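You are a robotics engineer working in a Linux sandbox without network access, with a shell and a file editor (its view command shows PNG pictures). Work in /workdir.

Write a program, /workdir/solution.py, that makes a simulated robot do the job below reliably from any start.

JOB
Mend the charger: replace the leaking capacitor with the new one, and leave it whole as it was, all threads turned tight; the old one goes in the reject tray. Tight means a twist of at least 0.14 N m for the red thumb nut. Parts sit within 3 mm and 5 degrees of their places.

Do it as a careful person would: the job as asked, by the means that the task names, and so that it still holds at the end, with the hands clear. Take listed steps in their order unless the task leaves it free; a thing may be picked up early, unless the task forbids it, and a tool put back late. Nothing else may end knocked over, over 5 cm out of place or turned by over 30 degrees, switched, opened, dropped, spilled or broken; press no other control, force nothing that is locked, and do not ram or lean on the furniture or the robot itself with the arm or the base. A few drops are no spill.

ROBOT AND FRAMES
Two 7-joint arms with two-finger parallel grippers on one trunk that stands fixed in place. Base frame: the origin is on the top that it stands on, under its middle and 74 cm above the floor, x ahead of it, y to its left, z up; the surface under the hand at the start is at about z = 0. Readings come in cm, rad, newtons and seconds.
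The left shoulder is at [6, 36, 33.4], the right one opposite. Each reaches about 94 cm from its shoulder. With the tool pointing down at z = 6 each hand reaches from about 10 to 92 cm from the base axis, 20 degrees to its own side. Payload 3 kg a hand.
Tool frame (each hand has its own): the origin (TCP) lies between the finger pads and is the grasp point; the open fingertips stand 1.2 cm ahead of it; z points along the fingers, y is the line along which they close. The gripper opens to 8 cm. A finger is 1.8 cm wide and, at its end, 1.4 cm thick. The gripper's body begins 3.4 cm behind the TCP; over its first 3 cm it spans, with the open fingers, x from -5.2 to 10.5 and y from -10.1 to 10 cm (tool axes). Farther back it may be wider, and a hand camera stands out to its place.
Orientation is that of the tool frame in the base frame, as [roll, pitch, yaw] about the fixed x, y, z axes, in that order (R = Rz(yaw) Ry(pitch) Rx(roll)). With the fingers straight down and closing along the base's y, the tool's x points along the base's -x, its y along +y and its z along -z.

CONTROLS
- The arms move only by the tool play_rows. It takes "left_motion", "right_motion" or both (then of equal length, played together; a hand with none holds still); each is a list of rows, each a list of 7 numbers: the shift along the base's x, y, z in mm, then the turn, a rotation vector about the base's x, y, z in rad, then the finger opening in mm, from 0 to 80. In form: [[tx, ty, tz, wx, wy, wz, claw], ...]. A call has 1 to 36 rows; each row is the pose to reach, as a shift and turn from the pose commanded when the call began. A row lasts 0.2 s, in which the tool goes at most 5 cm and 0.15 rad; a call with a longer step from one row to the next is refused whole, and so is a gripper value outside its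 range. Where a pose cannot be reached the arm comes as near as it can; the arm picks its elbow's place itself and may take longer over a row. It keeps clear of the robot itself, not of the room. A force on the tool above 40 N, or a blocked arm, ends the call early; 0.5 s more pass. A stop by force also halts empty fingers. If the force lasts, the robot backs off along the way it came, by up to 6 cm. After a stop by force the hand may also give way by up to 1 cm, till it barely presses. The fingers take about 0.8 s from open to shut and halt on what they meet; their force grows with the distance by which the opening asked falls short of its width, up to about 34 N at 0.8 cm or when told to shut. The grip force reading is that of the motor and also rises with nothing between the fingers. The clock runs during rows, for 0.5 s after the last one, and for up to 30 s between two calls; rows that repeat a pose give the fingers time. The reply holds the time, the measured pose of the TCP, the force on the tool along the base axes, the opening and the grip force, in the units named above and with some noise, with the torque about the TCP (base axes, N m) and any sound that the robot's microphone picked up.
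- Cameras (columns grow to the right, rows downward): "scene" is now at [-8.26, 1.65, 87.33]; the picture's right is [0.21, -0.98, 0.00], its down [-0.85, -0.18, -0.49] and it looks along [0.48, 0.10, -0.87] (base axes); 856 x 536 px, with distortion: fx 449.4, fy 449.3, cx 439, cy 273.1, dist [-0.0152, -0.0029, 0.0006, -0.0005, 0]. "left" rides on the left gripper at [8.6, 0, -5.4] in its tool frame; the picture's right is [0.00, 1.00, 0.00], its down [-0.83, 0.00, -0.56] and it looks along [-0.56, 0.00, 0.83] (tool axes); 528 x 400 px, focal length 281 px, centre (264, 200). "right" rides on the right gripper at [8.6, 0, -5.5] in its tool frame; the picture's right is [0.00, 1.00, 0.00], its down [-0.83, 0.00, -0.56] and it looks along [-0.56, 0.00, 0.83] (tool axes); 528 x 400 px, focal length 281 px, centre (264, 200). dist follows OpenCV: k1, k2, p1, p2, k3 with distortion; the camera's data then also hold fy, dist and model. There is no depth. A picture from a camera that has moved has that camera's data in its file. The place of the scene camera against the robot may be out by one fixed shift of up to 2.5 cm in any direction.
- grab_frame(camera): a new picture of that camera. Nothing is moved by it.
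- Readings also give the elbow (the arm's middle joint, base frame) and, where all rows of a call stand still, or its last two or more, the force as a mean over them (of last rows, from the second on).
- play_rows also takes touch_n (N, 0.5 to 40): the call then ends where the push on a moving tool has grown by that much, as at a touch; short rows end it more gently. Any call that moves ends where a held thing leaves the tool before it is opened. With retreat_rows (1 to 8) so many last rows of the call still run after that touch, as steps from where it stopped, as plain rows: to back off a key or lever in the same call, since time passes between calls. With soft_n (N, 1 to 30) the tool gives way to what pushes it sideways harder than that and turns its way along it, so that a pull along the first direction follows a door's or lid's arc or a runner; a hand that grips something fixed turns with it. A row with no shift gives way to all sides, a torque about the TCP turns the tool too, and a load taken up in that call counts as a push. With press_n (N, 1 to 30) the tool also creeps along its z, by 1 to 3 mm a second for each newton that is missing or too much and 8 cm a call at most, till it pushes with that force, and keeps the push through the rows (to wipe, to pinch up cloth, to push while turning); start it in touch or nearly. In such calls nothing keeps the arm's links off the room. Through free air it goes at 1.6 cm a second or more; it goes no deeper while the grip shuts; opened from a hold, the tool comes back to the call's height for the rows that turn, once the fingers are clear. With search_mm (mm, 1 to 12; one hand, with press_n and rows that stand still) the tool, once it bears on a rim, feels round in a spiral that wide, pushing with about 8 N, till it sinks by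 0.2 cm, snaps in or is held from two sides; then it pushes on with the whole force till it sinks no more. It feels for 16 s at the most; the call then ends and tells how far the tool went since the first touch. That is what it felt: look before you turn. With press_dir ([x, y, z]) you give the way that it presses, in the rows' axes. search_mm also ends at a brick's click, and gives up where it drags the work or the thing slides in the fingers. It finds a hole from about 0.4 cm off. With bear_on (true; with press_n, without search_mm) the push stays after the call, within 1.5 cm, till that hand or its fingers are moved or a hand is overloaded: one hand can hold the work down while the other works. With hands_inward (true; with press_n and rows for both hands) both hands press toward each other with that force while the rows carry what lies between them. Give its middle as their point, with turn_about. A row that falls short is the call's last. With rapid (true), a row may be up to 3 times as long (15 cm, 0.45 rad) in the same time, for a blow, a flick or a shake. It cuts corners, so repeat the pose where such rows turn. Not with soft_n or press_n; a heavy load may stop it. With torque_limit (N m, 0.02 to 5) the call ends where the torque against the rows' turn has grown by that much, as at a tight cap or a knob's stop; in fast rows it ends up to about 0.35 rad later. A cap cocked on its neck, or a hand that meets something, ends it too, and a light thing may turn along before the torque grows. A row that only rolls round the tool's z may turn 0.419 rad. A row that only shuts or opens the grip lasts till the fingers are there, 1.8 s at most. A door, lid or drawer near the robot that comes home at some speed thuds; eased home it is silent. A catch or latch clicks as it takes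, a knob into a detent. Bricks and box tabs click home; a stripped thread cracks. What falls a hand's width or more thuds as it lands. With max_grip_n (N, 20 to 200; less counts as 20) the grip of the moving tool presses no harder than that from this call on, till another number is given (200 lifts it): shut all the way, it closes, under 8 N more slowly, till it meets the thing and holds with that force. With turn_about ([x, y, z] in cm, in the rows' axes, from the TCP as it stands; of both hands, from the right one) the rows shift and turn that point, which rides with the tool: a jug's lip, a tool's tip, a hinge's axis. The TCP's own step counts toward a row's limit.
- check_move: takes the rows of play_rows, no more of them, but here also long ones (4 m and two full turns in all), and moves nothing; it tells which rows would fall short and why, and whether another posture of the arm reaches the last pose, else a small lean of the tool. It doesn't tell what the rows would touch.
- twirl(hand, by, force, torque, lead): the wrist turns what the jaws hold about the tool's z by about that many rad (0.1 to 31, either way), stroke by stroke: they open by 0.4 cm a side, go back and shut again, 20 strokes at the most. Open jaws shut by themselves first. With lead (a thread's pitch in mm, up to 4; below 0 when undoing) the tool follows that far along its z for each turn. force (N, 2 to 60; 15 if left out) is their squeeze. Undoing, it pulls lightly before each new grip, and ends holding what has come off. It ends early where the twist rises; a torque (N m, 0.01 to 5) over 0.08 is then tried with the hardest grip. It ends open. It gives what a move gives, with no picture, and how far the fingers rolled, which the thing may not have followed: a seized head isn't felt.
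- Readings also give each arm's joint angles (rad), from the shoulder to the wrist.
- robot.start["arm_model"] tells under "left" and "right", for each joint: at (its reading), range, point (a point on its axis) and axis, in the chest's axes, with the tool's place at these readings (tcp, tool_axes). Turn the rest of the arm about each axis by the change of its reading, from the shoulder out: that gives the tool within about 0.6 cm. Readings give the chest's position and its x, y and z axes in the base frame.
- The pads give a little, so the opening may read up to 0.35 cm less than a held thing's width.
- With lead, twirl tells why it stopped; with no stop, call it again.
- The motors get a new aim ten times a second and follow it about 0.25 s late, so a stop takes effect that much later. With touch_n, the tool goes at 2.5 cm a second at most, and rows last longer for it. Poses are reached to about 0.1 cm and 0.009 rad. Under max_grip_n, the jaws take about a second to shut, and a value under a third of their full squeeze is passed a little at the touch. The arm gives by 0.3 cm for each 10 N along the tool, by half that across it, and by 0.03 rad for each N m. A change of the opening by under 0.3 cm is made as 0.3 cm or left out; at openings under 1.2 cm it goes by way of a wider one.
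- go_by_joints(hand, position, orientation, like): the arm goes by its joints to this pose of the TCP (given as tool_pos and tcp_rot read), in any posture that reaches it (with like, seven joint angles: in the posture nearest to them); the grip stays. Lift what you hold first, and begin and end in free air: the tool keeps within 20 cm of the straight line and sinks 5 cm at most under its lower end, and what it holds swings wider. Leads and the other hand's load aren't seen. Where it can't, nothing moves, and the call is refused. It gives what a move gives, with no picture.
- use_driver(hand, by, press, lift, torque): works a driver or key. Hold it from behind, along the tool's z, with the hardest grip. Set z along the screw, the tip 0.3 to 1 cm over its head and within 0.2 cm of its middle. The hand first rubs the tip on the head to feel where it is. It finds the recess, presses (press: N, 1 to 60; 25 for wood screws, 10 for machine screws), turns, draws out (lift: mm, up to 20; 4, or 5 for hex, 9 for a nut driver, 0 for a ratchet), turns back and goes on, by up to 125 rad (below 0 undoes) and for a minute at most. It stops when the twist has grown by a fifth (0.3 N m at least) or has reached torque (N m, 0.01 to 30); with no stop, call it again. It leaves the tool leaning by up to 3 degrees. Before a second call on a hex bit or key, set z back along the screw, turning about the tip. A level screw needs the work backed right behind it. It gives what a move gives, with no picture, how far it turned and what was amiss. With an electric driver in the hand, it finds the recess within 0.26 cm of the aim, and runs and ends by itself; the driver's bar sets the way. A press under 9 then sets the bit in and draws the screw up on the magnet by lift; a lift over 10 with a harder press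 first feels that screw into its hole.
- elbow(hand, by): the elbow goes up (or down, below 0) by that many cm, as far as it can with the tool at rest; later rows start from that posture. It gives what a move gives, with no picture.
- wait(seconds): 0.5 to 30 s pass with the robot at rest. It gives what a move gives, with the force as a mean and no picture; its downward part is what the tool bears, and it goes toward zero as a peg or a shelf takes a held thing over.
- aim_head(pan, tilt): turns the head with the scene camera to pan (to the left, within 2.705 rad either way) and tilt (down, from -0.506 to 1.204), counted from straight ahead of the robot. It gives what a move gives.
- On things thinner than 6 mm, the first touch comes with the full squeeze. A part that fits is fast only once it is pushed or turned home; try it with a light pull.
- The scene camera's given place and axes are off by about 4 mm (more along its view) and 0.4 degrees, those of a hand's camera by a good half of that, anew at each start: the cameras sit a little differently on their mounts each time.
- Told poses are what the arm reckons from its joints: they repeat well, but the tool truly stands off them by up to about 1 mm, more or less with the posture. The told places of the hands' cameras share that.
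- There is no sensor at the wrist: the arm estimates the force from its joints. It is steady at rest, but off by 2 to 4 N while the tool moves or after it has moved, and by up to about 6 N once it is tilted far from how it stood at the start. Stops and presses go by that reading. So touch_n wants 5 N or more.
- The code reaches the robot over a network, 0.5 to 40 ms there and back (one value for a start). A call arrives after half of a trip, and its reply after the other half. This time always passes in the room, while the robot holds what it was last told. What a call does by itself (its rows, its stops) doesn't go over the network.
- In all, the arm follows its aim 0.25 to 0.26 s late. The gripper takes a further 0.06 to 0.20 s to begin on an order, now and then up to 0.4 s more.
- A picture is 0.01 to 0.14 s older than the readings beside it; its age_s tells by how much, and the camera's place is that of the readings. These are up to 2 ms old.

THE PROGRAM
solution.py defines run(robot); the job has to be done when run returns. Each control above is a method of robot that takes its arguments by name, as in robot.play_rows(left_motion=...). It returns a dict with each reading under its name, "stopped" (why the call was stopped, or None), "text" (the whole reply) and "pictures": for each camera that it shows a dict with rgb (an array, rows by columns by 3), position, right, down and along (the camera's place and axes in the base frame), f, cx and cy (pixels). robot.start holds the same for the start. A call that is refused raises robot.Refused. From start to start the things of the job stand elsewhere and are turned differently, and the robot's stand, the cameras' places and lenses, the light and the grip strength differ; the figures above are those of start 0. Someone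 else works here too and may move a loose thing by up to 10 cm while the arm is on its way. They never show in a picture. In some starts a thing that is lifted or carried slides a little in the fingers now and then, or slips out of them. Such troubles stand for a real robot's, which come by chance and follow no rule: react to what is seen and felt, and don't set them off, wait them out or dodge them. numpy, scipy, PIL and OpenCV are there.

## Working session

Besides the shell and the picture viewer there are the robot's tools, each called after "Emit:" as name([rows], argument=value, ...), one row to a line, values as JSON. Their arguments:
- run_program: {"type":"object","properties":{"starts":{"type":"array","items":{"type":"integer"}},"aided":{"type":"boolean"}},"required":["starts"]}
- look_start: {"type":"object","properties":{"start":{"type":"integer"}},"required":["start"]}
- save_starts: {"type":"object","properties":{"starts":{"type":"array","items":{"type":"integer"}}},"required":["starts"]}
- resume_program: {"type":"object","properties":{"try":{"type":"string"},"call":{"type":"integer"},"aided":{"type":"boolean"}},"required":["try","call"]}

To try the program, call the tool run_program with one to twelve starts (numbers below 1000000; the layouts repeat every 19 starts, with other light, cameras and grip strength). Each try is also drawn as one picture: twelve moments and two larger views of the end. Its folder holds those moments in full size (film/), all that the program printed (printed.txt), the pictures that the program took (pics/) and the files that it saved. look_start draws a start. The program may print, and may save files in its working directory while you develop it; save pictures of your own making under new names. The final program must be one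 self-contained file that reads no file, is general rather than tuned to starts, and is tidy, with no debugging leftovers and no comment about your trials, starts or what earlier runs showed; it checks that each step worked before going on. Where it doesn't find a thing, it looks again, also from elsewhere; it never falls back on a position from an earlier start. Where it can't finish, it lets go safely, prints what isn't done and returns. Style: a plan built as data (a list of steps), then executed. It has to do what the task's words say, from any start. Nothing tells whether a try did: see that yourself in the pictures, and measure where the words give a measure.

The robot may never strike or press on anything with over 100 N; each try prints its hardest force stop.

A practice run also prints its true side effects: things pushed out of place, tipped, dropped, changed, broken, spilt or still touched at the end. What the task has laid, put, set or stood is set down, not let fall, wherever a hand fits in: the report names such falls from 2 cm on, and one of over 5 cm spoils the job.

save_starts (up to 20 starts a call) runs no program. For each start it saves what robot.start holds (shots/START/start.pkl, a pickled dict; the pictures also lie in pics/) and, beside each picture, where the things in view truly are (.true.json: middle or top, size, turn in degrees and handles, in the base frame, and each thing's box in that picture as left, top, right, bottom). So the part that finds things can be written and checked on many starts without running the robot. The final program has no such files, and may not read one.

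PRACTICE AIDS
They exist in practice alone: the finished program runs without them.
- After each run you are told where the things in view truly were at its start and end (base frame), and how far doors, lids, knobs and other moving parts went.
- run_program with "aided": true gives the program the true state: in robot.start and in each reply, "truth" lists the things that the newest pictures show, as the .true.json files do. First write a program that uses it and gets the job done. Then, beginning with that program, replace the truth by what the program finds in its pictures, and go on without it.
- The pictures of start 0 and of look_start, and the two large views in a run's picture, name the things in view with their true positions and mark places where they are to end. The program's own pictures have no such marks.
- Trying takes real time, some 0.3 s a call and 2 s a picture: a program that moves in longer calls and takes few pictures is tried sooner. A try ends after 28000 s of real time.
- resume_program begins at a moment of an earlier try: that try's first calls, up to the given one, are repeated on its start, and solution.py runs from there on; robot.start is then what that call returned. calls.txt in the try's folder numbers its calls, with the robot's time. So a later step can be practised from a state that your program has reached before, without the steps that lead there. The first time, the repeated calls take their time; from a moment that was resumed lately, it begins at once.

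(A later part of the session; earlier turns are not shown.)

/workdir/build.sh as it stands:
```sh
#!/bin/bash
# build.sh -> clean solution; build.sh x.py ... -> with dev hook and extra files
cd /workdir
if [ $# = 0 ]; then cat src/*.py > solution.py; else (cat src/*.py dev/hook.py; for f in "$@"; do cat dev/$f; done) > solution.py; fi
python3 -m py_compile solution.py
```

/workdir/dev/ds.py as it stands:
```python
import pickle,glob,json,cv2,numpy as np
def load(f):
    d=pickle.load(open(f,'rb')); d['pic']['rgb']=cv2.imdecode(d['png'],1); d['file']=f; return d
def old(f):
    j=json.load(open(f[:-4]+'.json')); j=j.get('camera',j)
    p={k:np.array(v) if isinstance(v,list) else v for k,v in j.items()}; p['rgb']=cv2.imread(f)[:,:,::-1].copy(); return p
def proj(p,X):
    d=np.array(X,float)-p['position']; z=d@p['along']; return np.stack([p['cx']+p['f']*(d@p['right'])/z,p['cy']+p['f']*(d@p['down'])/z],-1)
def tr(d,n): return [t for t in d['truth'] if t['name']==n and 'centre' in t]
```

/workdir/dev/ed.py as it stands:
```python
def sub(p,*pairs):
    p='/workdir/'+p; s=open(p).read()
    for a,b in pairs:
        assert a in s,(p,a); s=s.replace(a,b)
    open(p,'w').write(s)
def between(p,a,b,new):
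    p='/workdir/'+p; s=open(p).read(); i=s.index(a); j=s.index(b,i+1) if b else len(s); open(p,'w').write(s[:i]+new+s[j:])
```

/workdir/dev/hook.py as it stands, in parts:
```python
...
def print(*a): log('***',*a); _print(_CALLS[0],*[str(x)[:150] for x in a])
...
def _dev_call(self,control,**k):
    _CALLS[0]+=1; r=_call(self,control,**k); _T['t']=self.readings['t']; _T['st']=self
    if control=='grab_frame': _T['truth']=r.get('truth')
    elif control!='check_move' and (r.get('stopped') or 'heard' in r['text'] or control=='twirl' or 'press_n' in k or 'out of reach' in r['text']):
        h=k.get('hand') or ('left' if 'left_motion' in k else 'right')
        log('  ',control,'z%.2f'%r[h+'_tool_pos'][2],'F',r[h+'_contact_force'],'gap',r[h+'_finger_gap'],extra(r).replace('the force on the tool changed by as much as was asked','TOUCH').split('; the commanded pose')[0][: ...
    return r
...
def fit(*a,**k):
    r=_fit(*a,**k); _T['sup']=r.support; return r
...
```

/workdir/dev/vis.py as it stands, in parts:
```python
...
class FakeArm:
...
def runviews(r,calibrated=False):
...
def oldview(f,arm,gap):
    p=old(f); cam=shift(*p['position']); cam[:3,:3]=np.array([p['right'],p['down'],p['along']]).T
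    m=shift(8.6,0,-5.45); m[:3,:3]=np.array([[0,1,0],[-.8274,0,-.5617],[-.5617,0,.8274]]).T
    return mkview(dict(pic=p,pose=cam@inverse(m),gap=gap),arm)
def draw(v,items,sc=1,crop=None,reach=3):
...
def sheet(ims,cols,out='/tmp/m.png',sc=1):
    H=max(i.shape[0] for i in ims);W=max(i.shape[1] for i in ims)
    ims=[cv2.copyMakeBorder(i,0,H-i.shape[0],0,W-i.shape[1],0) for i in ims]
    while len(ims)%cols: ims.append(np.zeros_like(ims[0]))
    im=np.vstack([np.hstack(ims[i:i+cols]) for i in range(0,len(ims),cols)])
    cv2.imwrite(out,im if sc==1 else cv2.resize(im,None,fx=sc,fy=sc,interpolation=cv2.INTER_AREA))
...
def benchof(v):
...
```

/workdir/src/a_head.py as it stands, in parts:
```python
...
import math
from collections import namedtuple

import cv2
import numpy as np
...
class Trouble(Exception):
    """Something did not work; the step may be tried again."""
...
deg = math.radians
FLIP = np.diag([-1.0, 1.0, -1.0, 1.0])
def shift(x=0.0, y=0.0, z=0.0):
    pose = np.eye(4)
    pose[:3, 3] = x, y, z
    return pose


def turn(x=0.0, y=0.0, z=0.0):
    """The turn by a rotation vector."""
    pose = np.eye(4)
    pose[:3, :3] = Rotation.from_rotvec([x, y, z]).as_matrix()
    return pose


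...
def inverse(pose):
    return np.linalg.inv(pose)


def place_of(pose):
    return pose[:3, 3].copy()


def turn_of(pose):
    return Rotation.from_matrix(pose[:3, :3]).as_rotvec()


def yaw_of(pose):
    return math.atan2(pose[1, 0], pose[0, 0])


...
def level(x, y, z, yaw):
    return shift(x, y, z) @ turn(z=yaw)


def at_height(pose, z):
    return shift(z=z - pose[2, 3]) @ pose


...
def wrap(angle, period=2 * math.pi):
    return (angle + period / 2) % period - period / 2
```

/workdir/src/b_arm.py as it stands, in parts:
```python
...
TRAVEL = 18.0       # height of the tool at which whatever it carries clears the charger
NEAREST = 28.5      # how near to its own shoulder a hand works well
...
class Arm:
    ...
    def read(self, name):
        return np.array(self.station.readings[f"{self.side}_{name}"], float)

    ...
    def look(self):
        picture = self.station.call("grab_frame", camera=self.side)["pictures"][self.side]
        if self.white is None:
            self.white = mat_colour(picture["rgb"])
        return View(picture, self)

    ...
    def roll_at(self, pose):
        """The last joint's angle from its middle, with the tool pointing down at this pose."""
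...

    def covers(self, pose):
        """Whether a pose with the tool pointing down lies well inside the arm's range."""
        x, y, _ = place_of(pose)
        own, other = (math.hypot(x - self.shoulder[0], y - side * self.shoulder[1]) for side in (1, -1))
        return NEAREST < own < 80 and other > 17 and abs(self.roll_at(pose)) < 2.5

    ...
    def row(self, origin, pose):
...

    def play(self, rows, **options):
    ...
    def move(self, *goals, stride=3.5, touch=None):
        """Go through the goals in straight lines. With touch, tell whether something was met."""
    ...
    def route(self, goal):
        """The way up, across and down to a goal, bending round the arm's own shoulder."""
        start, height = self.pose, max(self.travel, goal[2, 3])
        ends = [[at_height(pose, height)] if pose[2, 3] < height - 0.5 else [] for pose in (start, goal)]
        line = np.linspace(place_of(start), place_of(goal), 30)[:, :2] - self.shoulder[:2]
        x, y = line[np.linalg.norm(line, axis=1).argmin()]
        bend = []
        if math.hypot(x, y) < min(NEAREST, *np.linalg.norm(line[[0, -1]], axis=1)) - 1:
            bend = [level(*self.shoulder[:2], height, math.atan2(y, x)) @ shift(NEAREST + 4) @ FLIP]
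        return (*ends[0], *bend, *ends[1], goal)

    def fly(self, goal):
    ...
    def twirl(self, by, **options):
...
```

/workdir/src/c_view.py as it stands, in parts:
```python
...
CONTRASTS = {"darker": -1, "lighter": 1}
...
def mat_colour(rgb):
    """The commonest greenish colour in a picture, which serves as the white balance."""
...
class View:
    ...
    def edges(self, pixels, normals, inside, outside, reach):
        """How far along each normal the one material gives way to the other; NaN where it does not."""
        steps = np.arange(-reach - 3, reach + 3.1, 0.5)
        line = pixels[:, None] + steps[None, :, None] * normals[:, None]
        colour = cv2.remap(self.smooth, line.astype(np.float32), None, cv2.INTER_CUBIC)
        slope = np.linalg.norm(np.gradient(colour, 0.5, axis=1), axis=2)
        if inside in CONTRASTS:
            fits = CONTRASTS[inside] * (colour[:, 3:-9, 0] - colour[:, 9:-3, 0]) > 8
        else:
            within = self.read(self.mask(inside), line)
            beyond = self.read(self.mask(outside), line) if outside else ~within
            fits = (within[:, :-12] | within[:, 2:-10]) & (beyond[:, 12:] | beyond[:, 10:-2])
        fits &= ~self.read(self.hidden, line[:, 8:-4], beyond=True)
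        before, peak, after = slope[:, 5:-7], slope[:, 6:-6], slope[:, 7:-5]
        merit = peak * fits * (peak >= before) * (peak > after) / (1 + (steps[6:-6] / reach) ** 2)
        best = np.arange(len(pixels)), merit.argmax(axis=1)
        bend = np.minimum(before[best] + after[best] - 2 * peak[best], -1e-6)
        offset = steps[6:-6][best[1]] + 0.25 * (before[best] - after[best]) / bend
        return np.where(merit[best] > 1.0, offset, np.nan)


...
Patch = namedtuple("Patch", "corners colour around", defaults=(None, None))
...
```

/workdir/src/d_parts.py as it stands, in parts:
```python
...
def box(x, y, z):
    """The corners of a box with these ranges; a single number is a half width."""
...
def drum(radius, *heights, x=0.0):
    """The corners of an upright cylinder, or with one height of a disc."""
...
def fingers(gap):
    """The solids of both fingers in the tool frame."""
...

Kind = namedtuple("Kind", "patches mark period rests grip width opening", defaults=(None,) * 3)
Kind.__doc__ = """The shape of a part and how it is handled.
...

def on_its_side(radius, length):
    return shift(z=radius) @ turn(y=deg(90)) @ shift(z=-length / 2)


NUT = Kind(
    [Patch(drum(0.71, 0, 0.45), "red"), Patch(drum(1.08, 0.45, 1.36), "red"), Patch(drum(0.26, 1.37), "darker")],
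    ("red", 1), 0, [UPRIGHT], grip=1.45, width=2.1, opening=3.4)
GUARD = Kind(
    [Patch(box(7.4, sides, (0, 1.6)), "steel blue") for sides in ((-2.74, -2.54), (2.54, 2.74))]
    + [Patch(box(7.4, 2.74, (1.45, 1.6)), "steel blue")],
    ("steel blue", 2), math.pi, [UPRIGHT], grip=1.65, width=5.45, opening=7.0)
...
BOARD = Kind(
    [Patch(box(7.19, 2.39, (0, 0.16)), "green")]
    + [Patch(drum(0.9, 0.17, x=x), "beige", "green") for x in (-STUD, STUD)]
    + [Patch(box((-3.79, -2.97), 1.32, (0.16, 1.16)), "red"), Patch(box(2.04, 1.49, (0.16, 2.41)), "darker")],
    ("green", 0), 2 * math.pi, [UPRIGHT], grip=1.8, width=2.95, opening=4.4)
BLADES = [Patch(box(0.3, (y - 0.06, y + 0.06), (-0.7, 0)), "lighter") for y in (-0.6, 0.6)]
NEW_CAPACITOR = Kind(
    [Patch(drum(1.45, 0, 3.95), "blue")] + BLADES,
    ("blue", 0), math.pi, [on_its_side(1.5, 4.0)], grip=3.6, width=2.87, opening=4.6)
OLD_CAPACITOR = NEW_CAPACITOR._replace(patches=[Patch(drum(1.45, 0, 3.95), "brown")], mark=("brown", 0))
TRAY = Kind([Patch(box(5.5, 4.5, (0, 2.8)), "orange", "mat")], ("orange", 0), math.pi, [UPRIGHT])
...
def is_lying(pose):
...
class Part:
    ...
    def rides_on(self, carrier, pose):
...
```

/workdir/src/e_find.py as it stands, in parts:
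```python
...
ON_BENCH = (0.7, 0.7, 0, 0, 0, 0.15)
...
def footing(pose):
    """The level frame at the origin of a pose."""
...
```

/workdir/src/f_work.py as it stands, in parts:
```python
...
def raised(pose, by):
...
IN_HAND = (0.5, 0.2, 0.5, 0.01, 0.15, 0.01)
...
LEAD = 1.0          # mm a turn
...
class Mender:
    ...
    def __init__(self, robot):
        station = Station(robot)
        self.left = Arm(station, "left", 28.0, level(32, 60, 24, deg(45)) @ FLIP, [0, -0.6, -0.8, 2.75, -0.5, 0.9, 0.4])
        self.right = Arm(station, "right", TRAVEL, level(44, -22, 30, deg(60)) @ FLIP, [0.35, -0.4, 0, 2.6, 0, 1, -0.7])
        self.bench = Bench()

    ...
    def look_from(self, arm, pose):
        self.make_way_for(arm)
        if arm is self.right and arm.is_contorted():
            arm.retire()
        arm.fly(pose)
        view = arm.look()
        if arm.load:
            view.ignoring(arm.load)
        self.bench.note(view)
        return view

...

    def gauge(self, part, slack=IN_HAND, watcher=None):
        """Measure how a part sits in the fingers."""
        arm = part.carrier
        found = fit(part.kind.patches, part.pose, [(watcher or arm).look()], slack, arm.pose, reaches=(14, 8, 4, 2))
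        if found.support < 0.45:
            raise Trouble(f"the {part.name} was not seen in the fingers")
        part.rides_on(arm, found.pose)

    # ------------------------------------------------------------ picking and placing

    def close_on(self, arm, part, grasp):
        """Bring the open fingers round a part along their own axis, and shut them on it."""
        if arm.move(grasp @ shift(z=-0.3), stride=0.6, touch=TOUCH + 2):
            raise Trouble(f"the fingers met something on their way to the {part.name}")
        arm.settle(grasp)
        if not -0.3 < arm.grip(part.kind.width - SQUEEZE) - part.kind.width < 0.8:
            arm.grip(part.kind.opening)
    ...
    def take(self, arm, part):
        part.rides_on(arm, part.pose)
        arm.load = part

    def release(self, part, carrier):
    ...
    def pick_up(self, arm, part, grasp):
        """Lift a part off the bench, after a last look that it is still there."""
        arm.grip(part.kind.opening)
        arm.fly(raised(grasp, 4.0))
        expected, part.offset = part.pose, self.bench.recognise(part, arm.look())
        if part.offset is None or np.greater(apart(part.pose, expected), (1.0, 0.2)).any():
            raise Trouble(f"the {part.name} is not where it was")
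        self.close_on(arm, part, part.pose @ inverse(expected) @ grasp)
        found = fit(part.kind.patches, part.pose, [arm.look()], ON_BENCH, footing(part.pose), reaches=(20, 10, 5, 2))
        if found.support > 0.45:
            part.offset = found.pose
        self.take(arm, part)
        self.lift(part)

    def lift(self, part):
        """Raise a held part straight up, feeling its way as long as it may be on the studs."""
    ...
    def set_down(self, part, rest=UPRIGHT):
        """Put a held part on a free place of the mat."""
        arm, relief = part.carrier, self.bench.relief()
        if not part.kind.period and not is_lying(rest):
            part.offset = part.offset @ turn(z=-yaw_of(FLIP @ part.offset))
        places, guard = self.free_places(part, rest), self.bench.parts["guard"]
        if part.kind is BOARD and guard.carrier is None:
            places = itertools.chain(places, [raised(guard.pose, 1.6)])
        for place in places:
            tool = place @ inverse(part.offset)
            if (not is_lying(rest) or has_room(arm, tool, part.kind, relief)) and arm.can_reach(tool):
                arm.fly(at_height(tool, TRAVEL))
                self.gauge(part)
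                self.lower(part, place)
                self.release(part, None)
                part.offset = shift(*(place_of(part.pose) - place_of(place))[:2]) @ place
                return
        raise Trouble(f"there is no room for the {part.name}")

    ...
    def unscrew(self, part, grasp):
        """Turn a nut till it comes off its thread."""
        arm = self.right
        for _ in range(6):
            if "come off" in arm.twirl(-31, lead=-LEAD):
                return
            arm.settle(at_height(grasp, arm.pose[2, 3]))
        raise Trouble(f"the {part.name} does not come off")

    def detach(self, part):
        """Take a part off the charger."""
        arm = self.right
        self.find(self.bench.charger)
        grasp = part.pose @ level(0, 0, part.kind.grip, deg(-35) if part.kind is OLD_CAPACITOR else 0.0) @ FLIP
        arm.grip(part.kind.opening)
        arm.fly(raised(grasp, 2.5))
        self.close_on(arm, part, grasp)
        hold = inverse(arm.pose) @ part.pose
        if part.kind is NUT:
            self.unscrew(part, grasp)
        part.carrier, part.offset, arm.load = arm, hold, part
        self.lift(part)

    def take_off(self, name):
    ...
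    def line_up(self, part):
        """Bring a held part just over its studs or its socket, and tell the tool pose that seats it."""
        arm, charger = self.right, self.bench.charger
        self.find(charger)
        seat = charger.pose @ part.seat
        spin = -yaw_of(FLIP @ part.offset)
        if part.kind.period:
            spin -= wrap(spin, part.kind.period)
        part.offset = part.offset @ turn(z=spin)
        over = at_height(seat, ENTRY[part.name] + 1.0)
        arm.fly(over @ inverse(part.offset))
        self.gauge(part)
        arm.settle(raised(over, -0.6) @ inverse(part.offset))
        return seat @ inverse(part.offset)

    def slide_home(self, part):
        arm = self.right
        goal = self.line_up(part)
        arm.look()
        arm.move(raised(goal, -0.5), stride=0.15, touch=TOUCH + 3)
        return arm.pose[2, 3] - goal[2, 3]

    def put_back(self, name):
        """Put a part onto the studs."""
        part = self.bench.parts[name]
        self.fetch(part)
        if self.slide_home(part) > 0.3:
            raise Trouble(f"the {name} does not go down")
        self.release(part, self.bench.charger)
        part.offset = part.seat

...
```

View /tmp/m.png

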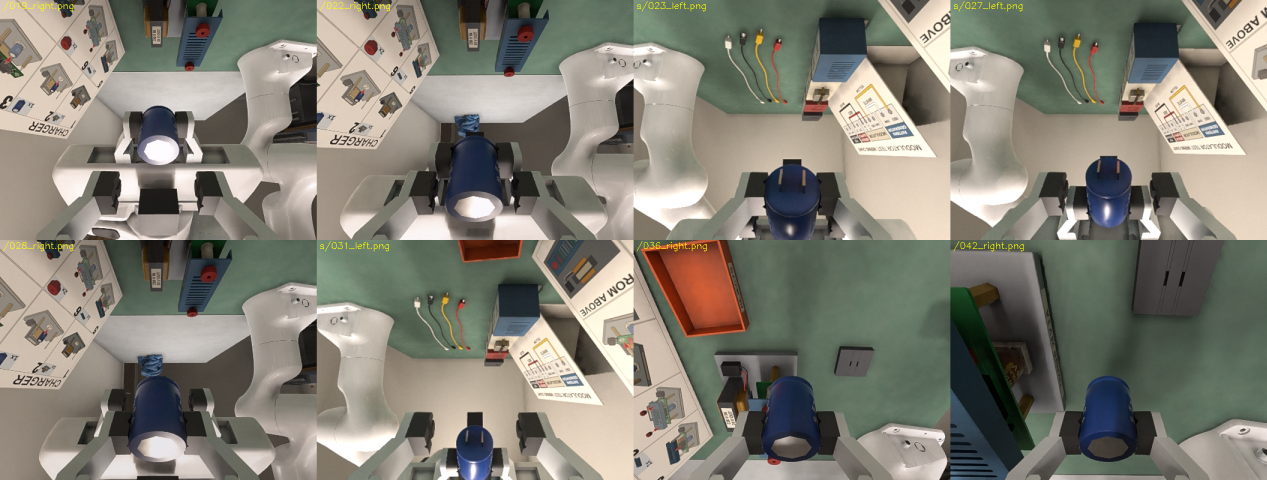

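```bash
cd /workdir && python3 - <<'E'
exec(open('/workdir/dev/ed.py').read())
sub('src/a_head.py',('from collections import namedtuple\n','from collections import namedtuple\nfrom dataclasses import dataclass, replace\n'))
between('src/d_parts.py','Kind = namedtuple(','def on_its_side','''
@dataclass(eq=False)
class Kind:
    """The shape of a part and how it is handled."""

    patches: list
    mark: tuple             # the colour by which it is spotted, and the patch that has it
    period: float           # the turn about z after which it looks the same; 0 if it is round
    rests: list             # the poses in which it can lie on the bench
    grip: float = 0.0       # the height of the grasp point above its foot
    width: float = 0.0      # the gap of the fingers on it
    opening: float = 0.0    # their gap on the way to it


''')
sub('src/d_parts.py',('NEW_CAPACITOR._replace(patches=','replace(NEW_CAPACITOR, patches='),
('NEW_CAPACITOR = Kind(','''BLADE_END = ([Patch(drum(1.42, 0, 0.1), "blue"), Patch(drum(1.45, 0.5, 3.95))]
             + [Patch(box(0.3, (y - 0.06, y + 0.06), (-0.7, -0.69)), "lighter") for y in (-0.6, 0.6)])
NEW_CAPACITOR = Kind('''))
between('src/b_arm.py','        bend = []\n','    def fly','''        bends = []
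        if math.hypot(x, y) < min(NEAREST, *np.linalg.norm(line[[0, -1]], axis=1)) - 1:
            first, last = self.bearing(start), self.bearing(goal)
            bends = [level(*self.shoulder[:2], height, bearing) @ shift(NEAREST + 4) @ FLIP
                     for bearing in np.linspace(first, last, 2 + math.ceil(abs(last - first) / deg(45)))[1:-1]]
        return (*ends[0], *bends, *ends[1], goal)

''')
sub('src/b_arm.py',('abs(self.roll_at(pose)) < 2.5','abs(self.roll_at(pose)) < 2.15'))
sub('src/f_work.py',('level(32, 60, 24, deg(45)) @ FLIP, [0, -0.6, -0.8, 2.75, -0.5, 0.9, 0.4]','level(-20, 68, 28, deg(130)) @ FLIP, [2.25, -0.4, 0, 2.6, 0, 1, 0]'),
('''        found = fit(part.kind.patches, part.pose, [arm.look()], ON_BENCH, footing(part.pose), reaches=(20, 10, 5, 2))
        if found.support > 0.45:
            part.offset = found.pose
''',''),
('''        part.rides_on(arm, part.pose)
        arm.load = part
''','''        """Note that a part is in the fingers, which square it and centre it between them."""
        hold = inverse(arm.pose) @ part.pose
        if is_lying(hold) or part.kind in (GUARD, BOARD):
            length = hold[:3, 2 if is_lying(hold) else 0]
            hold = turn(z=-wrap(math.atan2(length[1], length[0]), math.pi)) @ hold
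        elif part.kind is not NEW_CAPACITOR:
            hold = hold @ turn(z=-yaw_of(FLIP @ hold))
        part.carrier, part.offset, arm.load = arm, shift(y=-hold[1, 3]) @ hold, part
'''),
('''        if not part.kind.period and not is_lying(rest):
            part.offset = part.offset @ turn(z=-yaw_of(FLIP @ part.offset))
''',''),
('''                arm.fly(at_height(tool, TRAVEL))
                self.gauge(part)
''','''                arm.fly(at_height(tool, TRAVEL))
                if not is_lying(rest):
                    self.gauge(part)
'''),
('''        part.offset = part.offset @ turn(z=-yaw_of(FLIP @ part.offset))
        yaws''','''        yaws'''),
('''        hold = inverse(arm.pose) @ part.pose
        if part.kind is NUT:
            self.unscrew(part, grasp)
        part.carrier, part.offset, arm.load = arm, hold, part
        self.lift(part)
''','''        if part.kind is NUT:
            self.unscrew(part, grasp)
        self.take(arm, part)
        self.lift(part)
'''),
('''            if "come off" in arm.twirl(-31, lead=-LEAD):
                return
''','''            if "come off" in arm.twirl(-31, lead=-LEAD):
                part.rides_on(part.carrier, raised(part.pose, arm.pose[2, 3] - grasp[2, 3]))
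                return
'''),
('''        spin = -yaw_of(FLIP @ part.offset)
        if part.kind.period:
            spin -= wrap(spin, part.kind.period)
        part.offset = part.offset @ turn(z=spin)
''','''        if part.kind.period == math.pi and abs(yaw_of(FLIP @ part.offset)) > math.pi / 2:
            part.offset = part.offset @ turn(z=math.pi)
'''),
('        arm.look()\n        arm.move(raised(goal, -0.5)','        arm.move(raised(goal, -0.5)'),
)
between('src/f_work.py','    def gauge(','    # ------------------------------------------------------------ picking','''    def gauge(self, part, slack=IN_HAND, watcher=None):
        """Measure how a part sits in the fingers. The left camera sees a capacitor from its blades."""
        arm = part.carrier
        watcher = watcher or arm
        patches = BLADE_END if watcher is self.left and part.kind is NEW_CAPACITOR else part.kind.patches
        found = fit(patches, part.pose, [watcher.look()], slack, arm.pose, reaches=(14, 8, 4, 2))
        if found.support < 0.45:
            raise Trouble(f"the {part.name} was not seen in the fingers")
        part.rides_on(arm, found.pose)

''')
sub('dev/hook.py',("    if control=='grab_frame': _T","    if control not in('grab_frame','check_move'): open('joints.txt','a').write('%d %s %s\\n'%(_CALLS[0],control[:5],' '.join('%s %s'%(np.round(r[h+'_tool_pos']),np.round(r[h+'_joint angles'],1)) for h in('right','left'))))\n    if control=='grab_frame': _T"))
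E
cat > /tmp/t.py <<'E'
exec(open('dev/vis.py').read())
ims=[]
v=[v for v in runviews('runs/022_start2',True) if v.d['call']==214][0]; b=benchof(v); p=b.parts['new capacitor']
tests=[(v,p.pose,BLADE_END,(0.5, 0.2, 0.5, 0.02, 0.1, 0.02))]
v=[v for v in runviews('runs/022_start3',True) if v.d['call']==200][0]
tests+=[(v,v.tool@shift(1.8,0,.2)@turn(y=-deg(90)),BLADE_END,(0.5, 0.2, 0.5, 0.02, 0.1, 0.02))]
L,R=FakeArm('left'),FakeArm()
v=oldview('runs/016_start2/pics/023_left.png',L,2.85); L.white=mat_colour(v.rgb)
tests+=[(v,v.tool@shift(.8,0,.2)@turn(y=-deg(90)),BLADE_END,(0.5, 0.2, 0.5, 0.02, 0.1, 0.02))]
v=oldview('runs/016_start2/pics/027_left.png',L,4.6)
tests+=[(v,v.tool@shift(.0,0,1.7)@turn(y=-deg(90)),BLADE_END,(0.5, 0.5, 0.5, 0.2, 0.02, 0.02))]
for n in ('028','036','042'):
    v=oldview('runs/016_start2/pics/%s_right.png'%n,R,2.85); R.white=mat_colour(v.rgb)
    tests+=[(v,v.tool@shift(0,0,3.4)@FLIP,NEW_CAPACITOR.patches,IN_HAND)]
for v,pose,P,sl in tests:
    f=fit(P,pose,[v],sl,v.tool,reaches=(14,8,4,2)); h=inverse(v.tool)@f.pose
    print('%.2f'%f.support,place_of(h),np.degrees(turn_of(f.pose@inverse(pose))).round(1),np.degrees(turn_of(h@inverse(inverse(v.tool)@pose))).round(1))
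    ims.append(draw(v,[(P,f.pose)],sc=2,crop=(300,300)))
sheet(ims,4)
E
python3 /tmp/t.py
```

```text
0.75 [ 0.94  0.06 -0.16] [ 3.7 -0.   0. ] [-0.   3.7  0. ]
0.72 [ 1.67 -0.05  0.23] [ 0.   0.2 -0. ] [0.  0.2 0. ]
0.61 [0.64 0.02 0.11] [-0.7 -0.1  0. ] [-0.1 -0.7  0.1]
0.51 [-0.23 -0.01  1.48] [-0.  -1.1  1. ] [-1.5 -0.   0.1]
0.14 [-0.12 -0.03  3.31] [ 1.6 -0.  -0. ] [ 0.  -1.6  0. ]
0.33 [ 0.15 -0.05  3.13] [-3.7 -0.1 -0. ] [ 0.1  3.7 -0. ]
0.37 [ 0.03 -0.07  3.27] [-4.  0. -0.] [-0.1  4.  -0. ]
```

View /tmp/m.png

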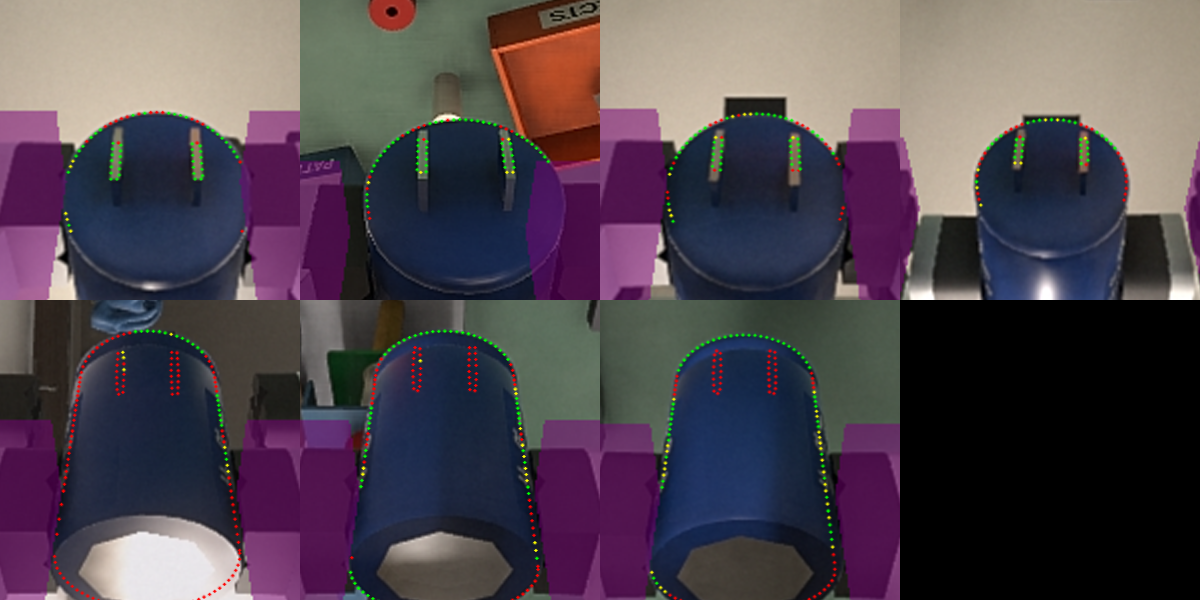

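```bash
cd /workdir && python3 - <<'E'
exec(open('/workdir/dev/ed.py').read())
sub('src/c_view.py',('''        if inside in CONTRASTS:
''','''        if inside == "any":
            fits = slope[:, 6:-6] > 2
        elif inside in CONTRASTS:
'''))
between('src/d_parts.py','BLADES = ','NEW_CAPACITOR = Kind(','''BLADES = [Patch(box(0.4, (y - 0.06, y + 0.06), (-0.7, 0)), "lighter") for y in (-0.6, 0.6)]
BLADE_END = ([Patch(drum(1.43, 0, 0.1), "any"), Patch(drum(1.45, 0.5, 3.95))]
             + [Patch(box(0.4, (y - 0.06, y + 0.06), (-0.7, -0.69)), "lighter") for y in (-0.6, 0.6)])
BARREL = [Patch(drum(1.43, 0, 3.95), "any")]
''')
E
sed -i 's/NEW_CAPACITOR.patches,IN_HAND/BARREL,IN_HAND/; s/crop=(300,300)/crop=(300,340)/' /tmp/t.py; cat >> /tmp/t.py <<'E'
def mk(P): return [Patch(drum(P['r'],0,0.1),'any'),Patch(drum(1.45,.5,3.95))]+[Patch(box(P['bx'],(s*P['by']-P['t'],s*P['by']+P['t']),(-P['l'],-P['l']+.01)),'lighter') for s in(-1,1)]
E
python3 /tmp/t.py; sed -n 50,73p dev/vis.py
```

```text
0.88 [ 0.87  0.06 -0.05] [ 1. -0. -0.] [-0.   1.   0.1]
0.89 [ 1.65 -0.05  0.24] [-0.   0.3  0. ] [ 0.1  0.3 -0. ]
0.83 [0.68 0.01 0.01] [ 0.5 -0.1  0.1] [-0.2  0.5  0. ]
0.95 [-0.12 -0.01  1.34] [ 0.1 -1.8  1.8] [-2.5  0.1  0. ]
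0.68 [-0.04 -0.09  3.37] [-2.5 -0.   0. ] [0.  2.5 0. ]
0.73 [ 0.15 -0.03  3.04] [ 0.8 -0.1 -0. ] [ 0.1 -0.8  0. ]
0.84 [ 0.17 -0.05  3.04] [ 0.  -0.1  0. ] [ 0.1 -0.  -0. ]
def dims(model,P0,obs,fixed=(),iters=(8,5,3,3)):
    "obs: list of [views,pose,slack]; refines the dimensions and the poses together"
    keys=[k for k in P0 if k not in fixed]; n=len(obs); mk=lambda P:model(type('P',(),P)); P0=dict(P0)
    for reach in iters:
        rows=[];rhs=[];M=mk(P0); Md={key:mk({**P0,key:P0[key]+.01}) for key in keys}
        for i,(vs,pose,slack) in enumerate(obs):
            for v in vs:
                for patch,pts,px,nr in outline(v,M,pose):
                    o=v.edges(px,nr,patch.colour,patch.around,reach); g=np.isfinite(o); pts,px,nr,o=pts[g],px[g],nr[g],o[g]
                    if not len(o): continue
                    k=[j for j,m in enumerate(M) if m is patch][0]; J=np.zeros((len(o),len(keys)+6*n))
                    lo,hi=patch.corners.min(0),patch.corners.max(0); fr=(pts-lo)/np.maximum(hi-lo,1e-9)
                    for j,key in enumerate(keys):
                        c2=Md[key][k].corners; l2,h2=c2.min(0),c2.max(0)
                        J[:,j]=((v.project(carry(pose,l2+fr*(h2-l2)))-px)*nr).sum(1)/.01
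                    for a in range(6):
                        d=np.zeros(6);d[a]=1e-3; J[:,len(keys)+6*i+a]=((v.project(carry(pose@nudge(d),pts))-px)*nr).sum(1)/1e-3
                    w=1/np.sqrt(1+(o/(reach/4))**2); rows.append(J*w[:,None]); rhs.append(o*w)
        pri=np.r_[[.3]*len(keys),np.concatenate([np.maximum(o[2],1e-6) for o in obs])]
        A=np.vstack(rows+[np.diag(1/pri)]);b=np.r_[np.concatenate(rhs),np.zeros(len(pri))]
        x=np.linalg.lstsq(A,b,rcond=None)[0]
        for j,k in enumerate(keys): P0[k]=round(float(P0[k]+x[j]),3)
        for i,o in enumerate(obs): o[1]=o[1]@nudge(x[len(keys)+6*i:][:6])
    print('rms %.2f'%np.std(b-A@x),P0); return mk(P0)
```

View /tmp/m.png

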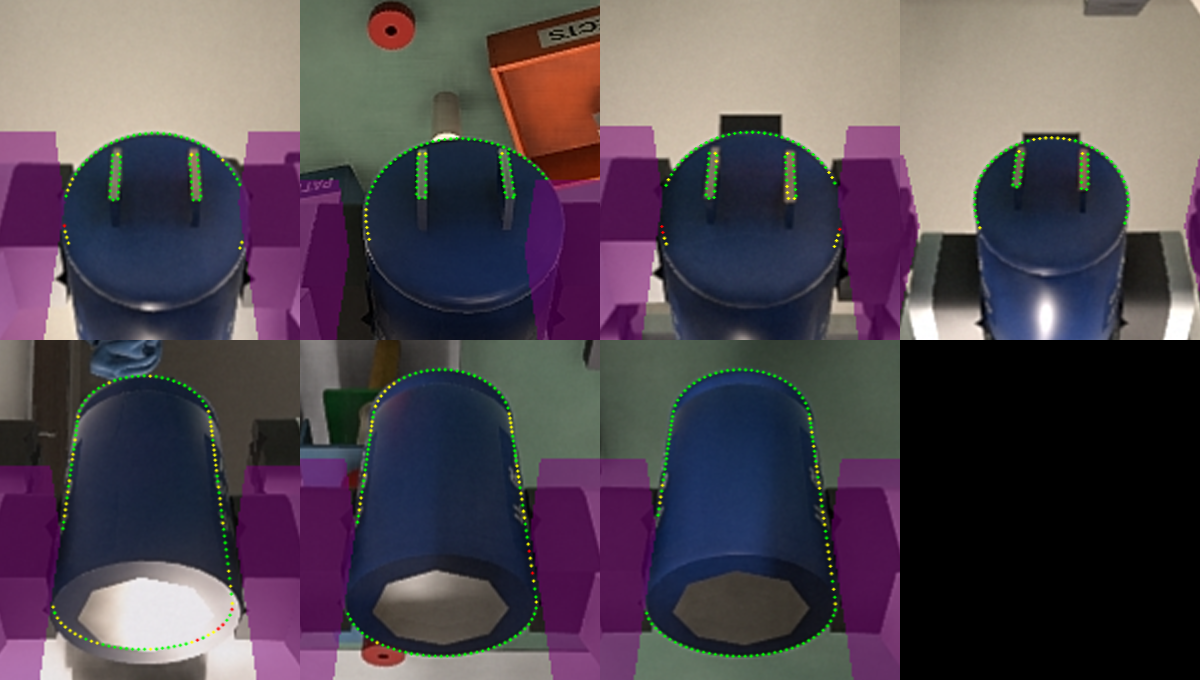

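```bash
cd /workdir && python3 - <<'E'
exec(open('/workdir/dev/ed.py').read())
sub('src/d_parts.py',('BARREL = [Patch(drum(1.43, 0, 3.95), "any")]','BARREL = [Patch(drum(1.48, 0, 3.97), "any")]'))
sub('src/f_work.py',('''        patches = BLADE_END if watcher is self.left and part.kind is NEW_CAPACITOR else part.kind.patches
''','''        patches = part.kind.patches
        if part.kind is NEW_CAPACITOR:
            patches = BLADE_END if watcher is self.left else BARREL
'''),
('''        self.slide_home(part)
        arm.play([arm.row(np.eye(4), np.eye(4))] * 3, press_n=20, search_mm=3)
''','''        self.slide_home(part)
        arm.play([arm.row(np.eye(4), np.eye(4))] * 3, press_n=20, search_mm=3)
        self.gauge(part)
'''))
E
./build.sh full.py
```

```text
(no output)
```

Emit:
run_program(starts=[2,0,16,13], aided=true)

```text
start 2: the program ran to its end; ended at 650 s after 267 calls; force stops 0; side effects: none; picture: runs/024_start2/film.png
truly, at the start (base frame, cm): regulator board middle [32.8, 15.0, 7.9], turned -90.0 degrees; slotted guard middle [32.8, 15.0, 9.5], turned -90.0 degrees; new capacitor middle [25.0, -8.4, 1.5], turned 135.0 degrees; red thumb nut middle [32.8, 20.8, 10.9], turned -90.0 degrees; red thumb nut middle [32.8, 9.2, 10.9], turned -90.0 degrees; leaking capacitor middle [32.8, 15.0, 4.2], turned -90.0 degrees; reject tray top [41.8, -3.3, 0.4], turned 97.0 degrees; charger middle [36.0, 15.0, 5.6], turned -90.0 degrees; charger leaflet middle [59.4, 10.4, 13.3], turned -90.0 degrees; wiring chart middle [64.9, -48.0, 13.3], turned -90.0 degrees; reject tray middle [41.8, -3.3, 1.4], turned -83.0 degrees; red plug middle [36.3, -26.2, 0.7], turned -20.0 degrees
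truly, at the end (base frame, cm): regulator board middle [38.9, 32.9, 1.3], turned -90.0 degrees; spacer sleeve middle [32.9, -18.1, 1.6], turned -95.0 degrees; spacer sleeve middle [26.8, -14.0, 1.6], turned -91.0 degrees; slotted guard middle [27.9, 31.9, 0.8], turned -120.0 degrees; new capacitor middle [15.9, -11.8, 1.5], turned -19.0 degrees; red thumb nut middle [30.0, -1.2, 0.7], turned 161.0 degrees; red thumb nut middle [35.0, -13.1, 0.7], turned 113.0 degrees; leaking capacitor middle [42.5, -3.4, 1.9], turned -70.0 degrees; reject tray top [41.8, -3.3, 0.4], turned 97.0 degrees; red plug middle [36.3, -26.2, 0.7], turned -20.0 degrees; yellow plug middle [32.6, -23.4, 0.7], turned -20.0 degrees; black plug middle [28.7, -24.2, 0.7], turned -20.0 degrees; reject tray middle [41.8, -3.3, 1.4], turned -83.0 degrees; white plug middle [25.0, -25.4, 0.7], turned -20.0 degrees; wiring chart middle [64.9, -48.0, 13.3], turned -90.0 degrees; charger leaflet middle [59.4, 10.4, 13.3], turned -90.0 degrees
2 While trying to look over the bench: go_by_joints was refused: it found no way there; nothing moved.
8 While trying to look over the bench: go_by_joints was refused: it found no way there; nothing moved.
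146 While trying to lift off the first sleeve: the right hand was stopped: stopped in row 6 (right hand): the arm was blocked (arm near the robot's body);
160 While trying to lift off the second sleeve: go_by_joints was refused: it found no way there; nothing moved.
233 While trying to plug in the new capacitor: the new capacitor is not where it was.
240 While trying to plug in the new capacitor: go_by_joints was refused: it found no way there; nothing moved.
261 While trying to plug in the new capacitor: neither hand can get at the new capacitor.
267 While trying to plug in the new capacitor: go_by_joints was refused: it found no way there; nothing moved.
267 Not done: plug in the new capacitor; put the board back; put the second sleeve back; put the first sleeve back; put the guard back; turn the second th

start 0: the program ran to its end; ended at 623 s after 249 calls; force stops 0; side effects: none; picture: runs/024_start0/film.png
truly, at the start (base frame, cm): regulator board middle [32.8, 15.0, 7.9], turned -90.0 degrees; slotted guard middle [32.8, 15.0, 9.5], turned -90.0 degrees; new capacitor middle [24.1, 18.1, 1.5], turned 151.0 degrees; red thumb nut middle [32.8, 20.8, 10.9], turned -90.0 degrees; red thumb nut middle [32.8, 9.2, 10.9], turned -90.0 degrees; leaking capacitor middle [32.8, 15.0, 4.2], turned -90.0 degrees; reject tray top [38.5, -1.2, 0.4], turned 97.0 degrees; charger leaflet middle [56.7, 16.7, 13.3], turned -89.0 degrees; reject tray middle [38.5, -1.2, 1.4], turned -83.0 degrees; charger middle [36.0, 15.0, 5.6], turned -90.0 degrees; red plug middle [36.3, -26.2, 0.7], turned -20.0 degrees; yellow plug middle [32.6, -23.4, 0.7], turned -20.0 degrees; capacitor holder middle [25.1, 0.4, 0.6], turned -119.0 degrees; black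 plug middle [28.7, -24.2, 0.7], turned -20.0 degrees
truly, at the end (base frame, cm): regulator board middle [15.1, 17.1, 1.3], turned -90.0 degrees; spacer sleeve middle [40.0, -9.9, 1.6], turned -90.0 degrees; spacer sleeve middle [25.9, -10.9, 1.6], turned -90.0 degrees; slotted guard middle [28.0, 32.1, 0.8], turned -121.0 degrees; new capacitor middle [24.1, 18.1, 1.5], turned 151.0 degrees; red thumb nut middle [29.1, -17.1, 0.7], turned 161.0 degrees; red thumb nut middle [27.1, -6.1, 0.7], turned 161.0 degrees; charger middle [36.0, 15.0, 5.6], turned -90.0 degrees; capacitor holder middle [25.1, 0.4, 0.6], turned -119.0 degrees; reject tray middle [38.5, -1.2, 1.4], turned -83.0 degrees; charger leaflet middle [56.7, 16.7, 13.3], turned -89.0 degrees
2 While trying to look over the bench: go_by_joints was refused: it found no way there; nothing moved.
8 While trying to look over the bench: go_by_joints was refused: it found no way there; nothing moved.
215 While trying to plug in the new capacitor: the new capacitor is not where it was.
221 While trying to plug in the new capacitor: go_by_joints was refused: it found no way there; nothing moved.
243 While trying to plug in the new capacitor: the new capacitor is not where it was.
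249 While trying to plug in the new capacitor: go_by_joints was refused: it found no way there; nothing moved.
249 Not done: plug in the new capacitor; put the board back; put the second sleeve back; put the first sleeve back; put the guard back; turn the second th

start 16: the program ran to its end; ended at 29 s after 20 calls; force stops 0; side effects: none; picture: runs/024_start16/film.png
truly, at the start (base frame, cm): regulator board middle [22.8, 20.0, 7.9], turned -90.0 degrees; slotted guard middle [22.8, 20.0, 9.5], turned -90.0 degrees; new capacitor middle [11.3, 17.3, 1.5], turned -106.0 degrees; red thumb nut middle [22.8, 25.8, 10.9], turned -90.0 degrees; red thumb nut middle [22.8, 14.2, 10.9], turned -90.0 degrees; leaking capacitor middle [22.8, 20.0, 4.2], turned -90.0 degrees; reject tray top [27.9, -0.5, 0.4], turned 86.0 degrees; charger leaflet middle [46.4, 26.0, 13.3], turned -87.0 degrees; charger middle [26.0, 20.0, 5.6], turned -90.0 degrees; reject tray middle [27.9, -0.5, 1.4], turned -94.0 degrees
truly, at the end (base frame, cm): regulator board middle [22.8, 20.0, 7.9], turned -90.0 degrees; spacer sleeve middle [22.8, 14.2, 8.5], turned -90.0 degrees; slotted guard middle [22.8, 20.0, 9.5], turned -90.0 degrees; new capacitor middle [11.3, 17.3, 1.5], turned -106.0 degrees; red thumb nut middle [22.8, 25.8, 10.9], turned -90.0 degrees; red thumb nut middle [22.8, 14.2, 10.9], turned -90.0 degrees; leaking capacitor middle [22.8, 20.0, 4.2], turned -90.0 degrees; reject tray top [27.9, -0.5, 0.4], turned 86.0 degrees; charger middle [26.0, 20.0, 5.6], turned -90.0 degrees; capacitor holder middle [13.9, 6.1, 0.6], turned -91.0 degrees; charger leaflet middle [46.4, 26.0, 13.3], turned -87.0 degrees; reject tray middle [27.9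, -0.5, 1.4], turned -94.0 degrees; yellow plug middle [22.6, -18.4, 0.7], turned -20.0 degrees; black plug middle [18.7, -19.2, 0.7], turned -20.0 degrees
2 While trying to look over the bench: go_by_joints was refused: it found no way there; nothing moved.
17 While trying to measure the camera's mount: the right hand cannot reach [21. 20. 21.].
18 While trying to measure the camera's mount: the right hand cannot reach [23. 20. 23.].
19 While trying to measure the camera's mount: the right hand cannot reach [23. 20. 23.].
20 While trying to measure the camera's mount: the right hand cannot reach [23. 20. 23.].
20 Not done: measure the camera's mount; choose where to put the parts down; undo the first thumb nut; undo the second thumb nut; lift off the guard; lif

start 13: the program ran to its end; ended at 483 s after 116 calls; force stops 0; side effects: power guard is still touched; picture: runs/024_start13/film.png
truly, at the start (base frame, cm): regulator board middle [27.8, 25.0, 7.9], turned -90.0 degrees; slotted guard middle [27.8, 25.0, 9.5], turned -90.0 degrees; new capacitor middle [36.6, 43.4, 1.5], turned -31.0 degrees; red thumb nut middle [27.8, 30.8, 10.9], turned -90.0 degrees; red thumb nut middle [27.8, 19.2, 10.9], turned -90.0 degrees; leaking capacitor middle [27.8, 25.0, 4.2], turned -90.0 degrees; reject tray top [32.1, 5.7, 0.4], turned 87.0 degrees; charger leaflet middle [54.2, 20.5, 13.3], turned -100.0 degrees; charger middle [31.0, 25.0, 5.6], turned -90.0 degrees; reject tray middle [32.1, 5.7, 1.4], turned -93.0 degrees
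truly, at the end (base frame, cm): regulator board middle [27.8, 25.0, 7.9], turned -90.0 degrees; spacer sleeve middle [27.8, 30.8, 8.5], turned -90.0 degrees; spacer sleeve middle [27.8, 19.2, 8.5], turned -90.0 degrees; slotted guard middle [27.9, 25.0, 26.3], turned -90.0 degrees; new capacitor middle [36.6, 43.4, 1.5], turned -31.0 degrees; red thumb nut middle [20.9, -8.1, 0.7], turned 164.0 degrees; red thumb nut middle [36.0, -6.0, 0.7], turned -140.0 degrees; leaking capacitor middle [27.8, 25.0, 4.2], turned -90.0 degrees; reject tray top [32.1, 5.7, 0.4], turned 87.0 degrees; charger middle [31.0, 25.0, 5.6], turned -90.0 degrees; capacitor holder middle [16.5, 15.3, 0.6], turned -105.0 degrees; charger leaflet middle [54.2, 20.5, 13.3], turned -100.0 degrees; reject tray middle [32.1, 5.7, 1.4], turned -93.0 degrees
2 While trying to look over the bench: go_by_joints was refused: it found no way there; nothing moved.
104 While trying to lift off the guard: there is no room for the guard.
108 While trying to lift off the guard: there is no room for the guard.
112 While trying to lift off the guard: there is no room for the guard.
116 While trying to lift off the guard: there is no room for the guard.
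116 Not done: lift off the guard; lift off the first sleeve; lift off the second sleeve; lift off the board; put the leaking capacitor in the reject tray;
```

```bash
cd /workdir && head -18 runs/024_start16/joints.txt | tr -s ' ' | cut -c1-130; grep -v "find\|STEP" runs/024_start16/log.txt | cut -c1-260 | head -5; echo; grep -n "share_out" runs/024_start*/log.txt | cut -c1-260; sed -n '/STEP 10/,$p' runs/024_start2/log.txt | cut -c1-200 | head -20; grep -a "^14[0-9] " runs/024_start2/joints.txt | tr -s ' '| cut -c1-70
```

```text
1 play_ [51. 3. 31.] [ 0.6 0.2 0.1 1.9 -0. 1.1 0.7] [-20. 68. 28.] [-1.3 -0.6 -0.9 2.5 -0.5 1. 0.4]
3 play_ [51. 3. 34.] [ 0.6 0.2 0.1 1.9 -0. 1.1 0.7] [-20. 68. 28.] [-1.3 -0.6 -0.9 2.5 -0.5 1. 0.4]
4 play_ [51. 3. 34.] [ 0.6 0.2 0.1 1.9 -0. 1.1 0.7] [-20. 68. 28.] [-1.3 -0.6 -0.9 2.5 -0.5 1. 0.4]
5 play_ [51. 3. 34.] [ 0.6 0.2 0.1 1.9 -0. 1.1 0.7] [-20. 68. 31.] [-1.3 -0.6 -0.9 2.5 -0.5 1.1 0.4]
6 play_ [51. 3. 34.] [ 0.6 0.2 0.1 1.9 -0. 1.1 0.7] [-20. 68. 31.] [-1.3 -0.6 -0.9 2.5 -0.5 1.1 0.4]
7 play_ [26. -1. 31.] [ 0.8 -0.2 0.3 2.3 -0.1 1.4 -0.4] [-20. 68. 31.] [-1.3 -0.6 -0.9 2.5 -0.5 1.1 0.4]
9 play_ [30. 25. 29.] [ 0.9 0.4 0.3 1.6 -0.2 1.2 -0.3] [-20. 68. 31.] [-1.3 -0.6 -0.9 2.5 -0.5 1.1 0.4]
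11 play_ [30. 12. 28.] [ 0.7 -0. 0.5 2.2 -0.2 0.8 -1.9] [-20. 68. 31.] [-1.3 -0.6 -0.9 2.5 -0.5 1.1 0.4]
13 play_ [ 28. -10. 28.] [ 0.7 -0.7 0.2 2.9 -0. 0.8 -2.2] [-20. 68. 31.] [-1.3 -0.6 -0.9 2.5 -0.5 1.1 0.4]
15 play_ [23. 20. 18.] [ 0.9 0.3 0.4 2.1 -0.2 0.8 -2.5] [-20. 68. 31.] [-1.3 -0.6 -0.9 2.5 -0.5 1.1 0.4]
17 play_ [23. 20. 20.] [ 0.9 0.3 0.4 2.1 -0.2 0.8 -2.5] [-20. 68. 31.] [-1.3 -0.6 -0.9 2.5 -0.5 1.1 0.4]
18 play_ [23. 20. 20.] [ 0.9 0.3 0.4 2.1 -0.2 0.8 -2.5] [-20. 68. 31.] [-1.3 -0.6 -0.9 2.5 -0.5 1.1 0.4]
19 play_ [23. 20. 20.] [ 0.9 0.3 0.4 2.1 -0.2 0.8 -2.5] [-20. 68. 31.] [-1.3 -0.6 -0.9 2.5 -0.5 1.1 0.4]
20 play_ [23. 20. 20.] [ 0.9 0.3 0.4 2.1 -0.2 0.8 -2.5] [-20. 68. 31.] [-1.3 -0.6 -0.9 2.5 -0.5 1.1 0.4]
[2 6] *** While trying to look over the bench: go_by_joints was refused: it found no way there; nothing moved.
[17 27]    play_rows z19.94 F [1.2, 0.1, -0.5] gap 7.99 right hand out of reach, approached as far as the arm can: row 1 (row 1: the arm would meet the other arm; short by 0.6 cm and 0.0 rad) 
[17 27] *** While trying to measure the camera's mount: the right hand cannot reach [21. 20. 21.].
[18 28]    play_rows z19.93 F [1.4, -0.1, -0.5] gap 7.99 right hand out of reach, approached as far as the arm can: row 1 (row 1: the arm would meet the other arm; short by 1.0 cm and 0.0 rad) 
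[18 28] *** While trying to measure the camera's mount: the right hand cannot reach [23. 20. 23.].

[223 585] STEP 10 plug in the new capacitor j [0.6 0.4 0.1 0.4]
[226 589]    find new capacitor [25.42 -8.51  1.5 ] yaw-45.4 tilt90.0 err[ 0.42 -0.11  0.  ] true 135.0/90
[233 607] *** While trying to plug in the new capacitor: the new capacitor is not where it was.
[240 624] *** While trying to plug in the new capacitor: go_by_joints was refused: it found no way there; nothing moved.
[253 636]    triangulate new capacitor s0.74 [ 16.14 -11.61   1.42] yaw70.6 tilt86.6 err[ 0.24  0.19 -0.08] true -19.0/90
[256 639]    find new capacitor [ 16.16 -11.61   1.42] yaw70.4 tilt86.6 err[ 0.26  0.19 -0.08] true -19.0/90
[261 643] *** While trying to plug in the new capacitor: neither hand can get at the new capacitor.
[267 650] *** While trying to plug in the new capacitor: go_by_joints was refused: it found no way there; nothing moved.
[267 650] *** Not done: plug in the new capacitor; put the board back; put the second sleeve back; put the first sleeve back; put the guard back; turn the second thumb nut tight; turn the first thumb 
140 play_ [33. 9. 10.] [-0. 0.7 1. 2.2 -0.9 0.7 0.1] [-20. 68. 31.] [-
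141 play_ [33. 9. 14.] [-0.1 0.6 1.2 2.3 -0.8 0.8 0. ] [-20. 68. 31.] 
142 play_ [33. 9. 18.] [-0.2 0.5 1.3 2.3 -0.7 0.9 -0. ] [-20. 68. 31.]
144 play_ [ 27. -14. 18.] [-1.4 0.8 2. 2.9 -1. 0.9 -0.1] [-20. 68. 31.
146 play_ [ 27. -14. 8.] [-1. 0.1 1.6 3. -0.7 0.2 -0.3] [-20. 68. 31.]
147 play_ [ 27. -14. 11.] [-1.3 0.4 1.9 3. -0.9 0.5 -0.2] [-20. 68. 31
148 play_ [ 27. -14. 18.] [-1.5 0.7 2.2 3. -0.8 0.8 -0.2] [-20. 68. 31
149 play_ [ 27. -14. 18.] [-1.5 0.7 2.2 3. -0.8 0.8 -0.2] [-20. 68. 34
```

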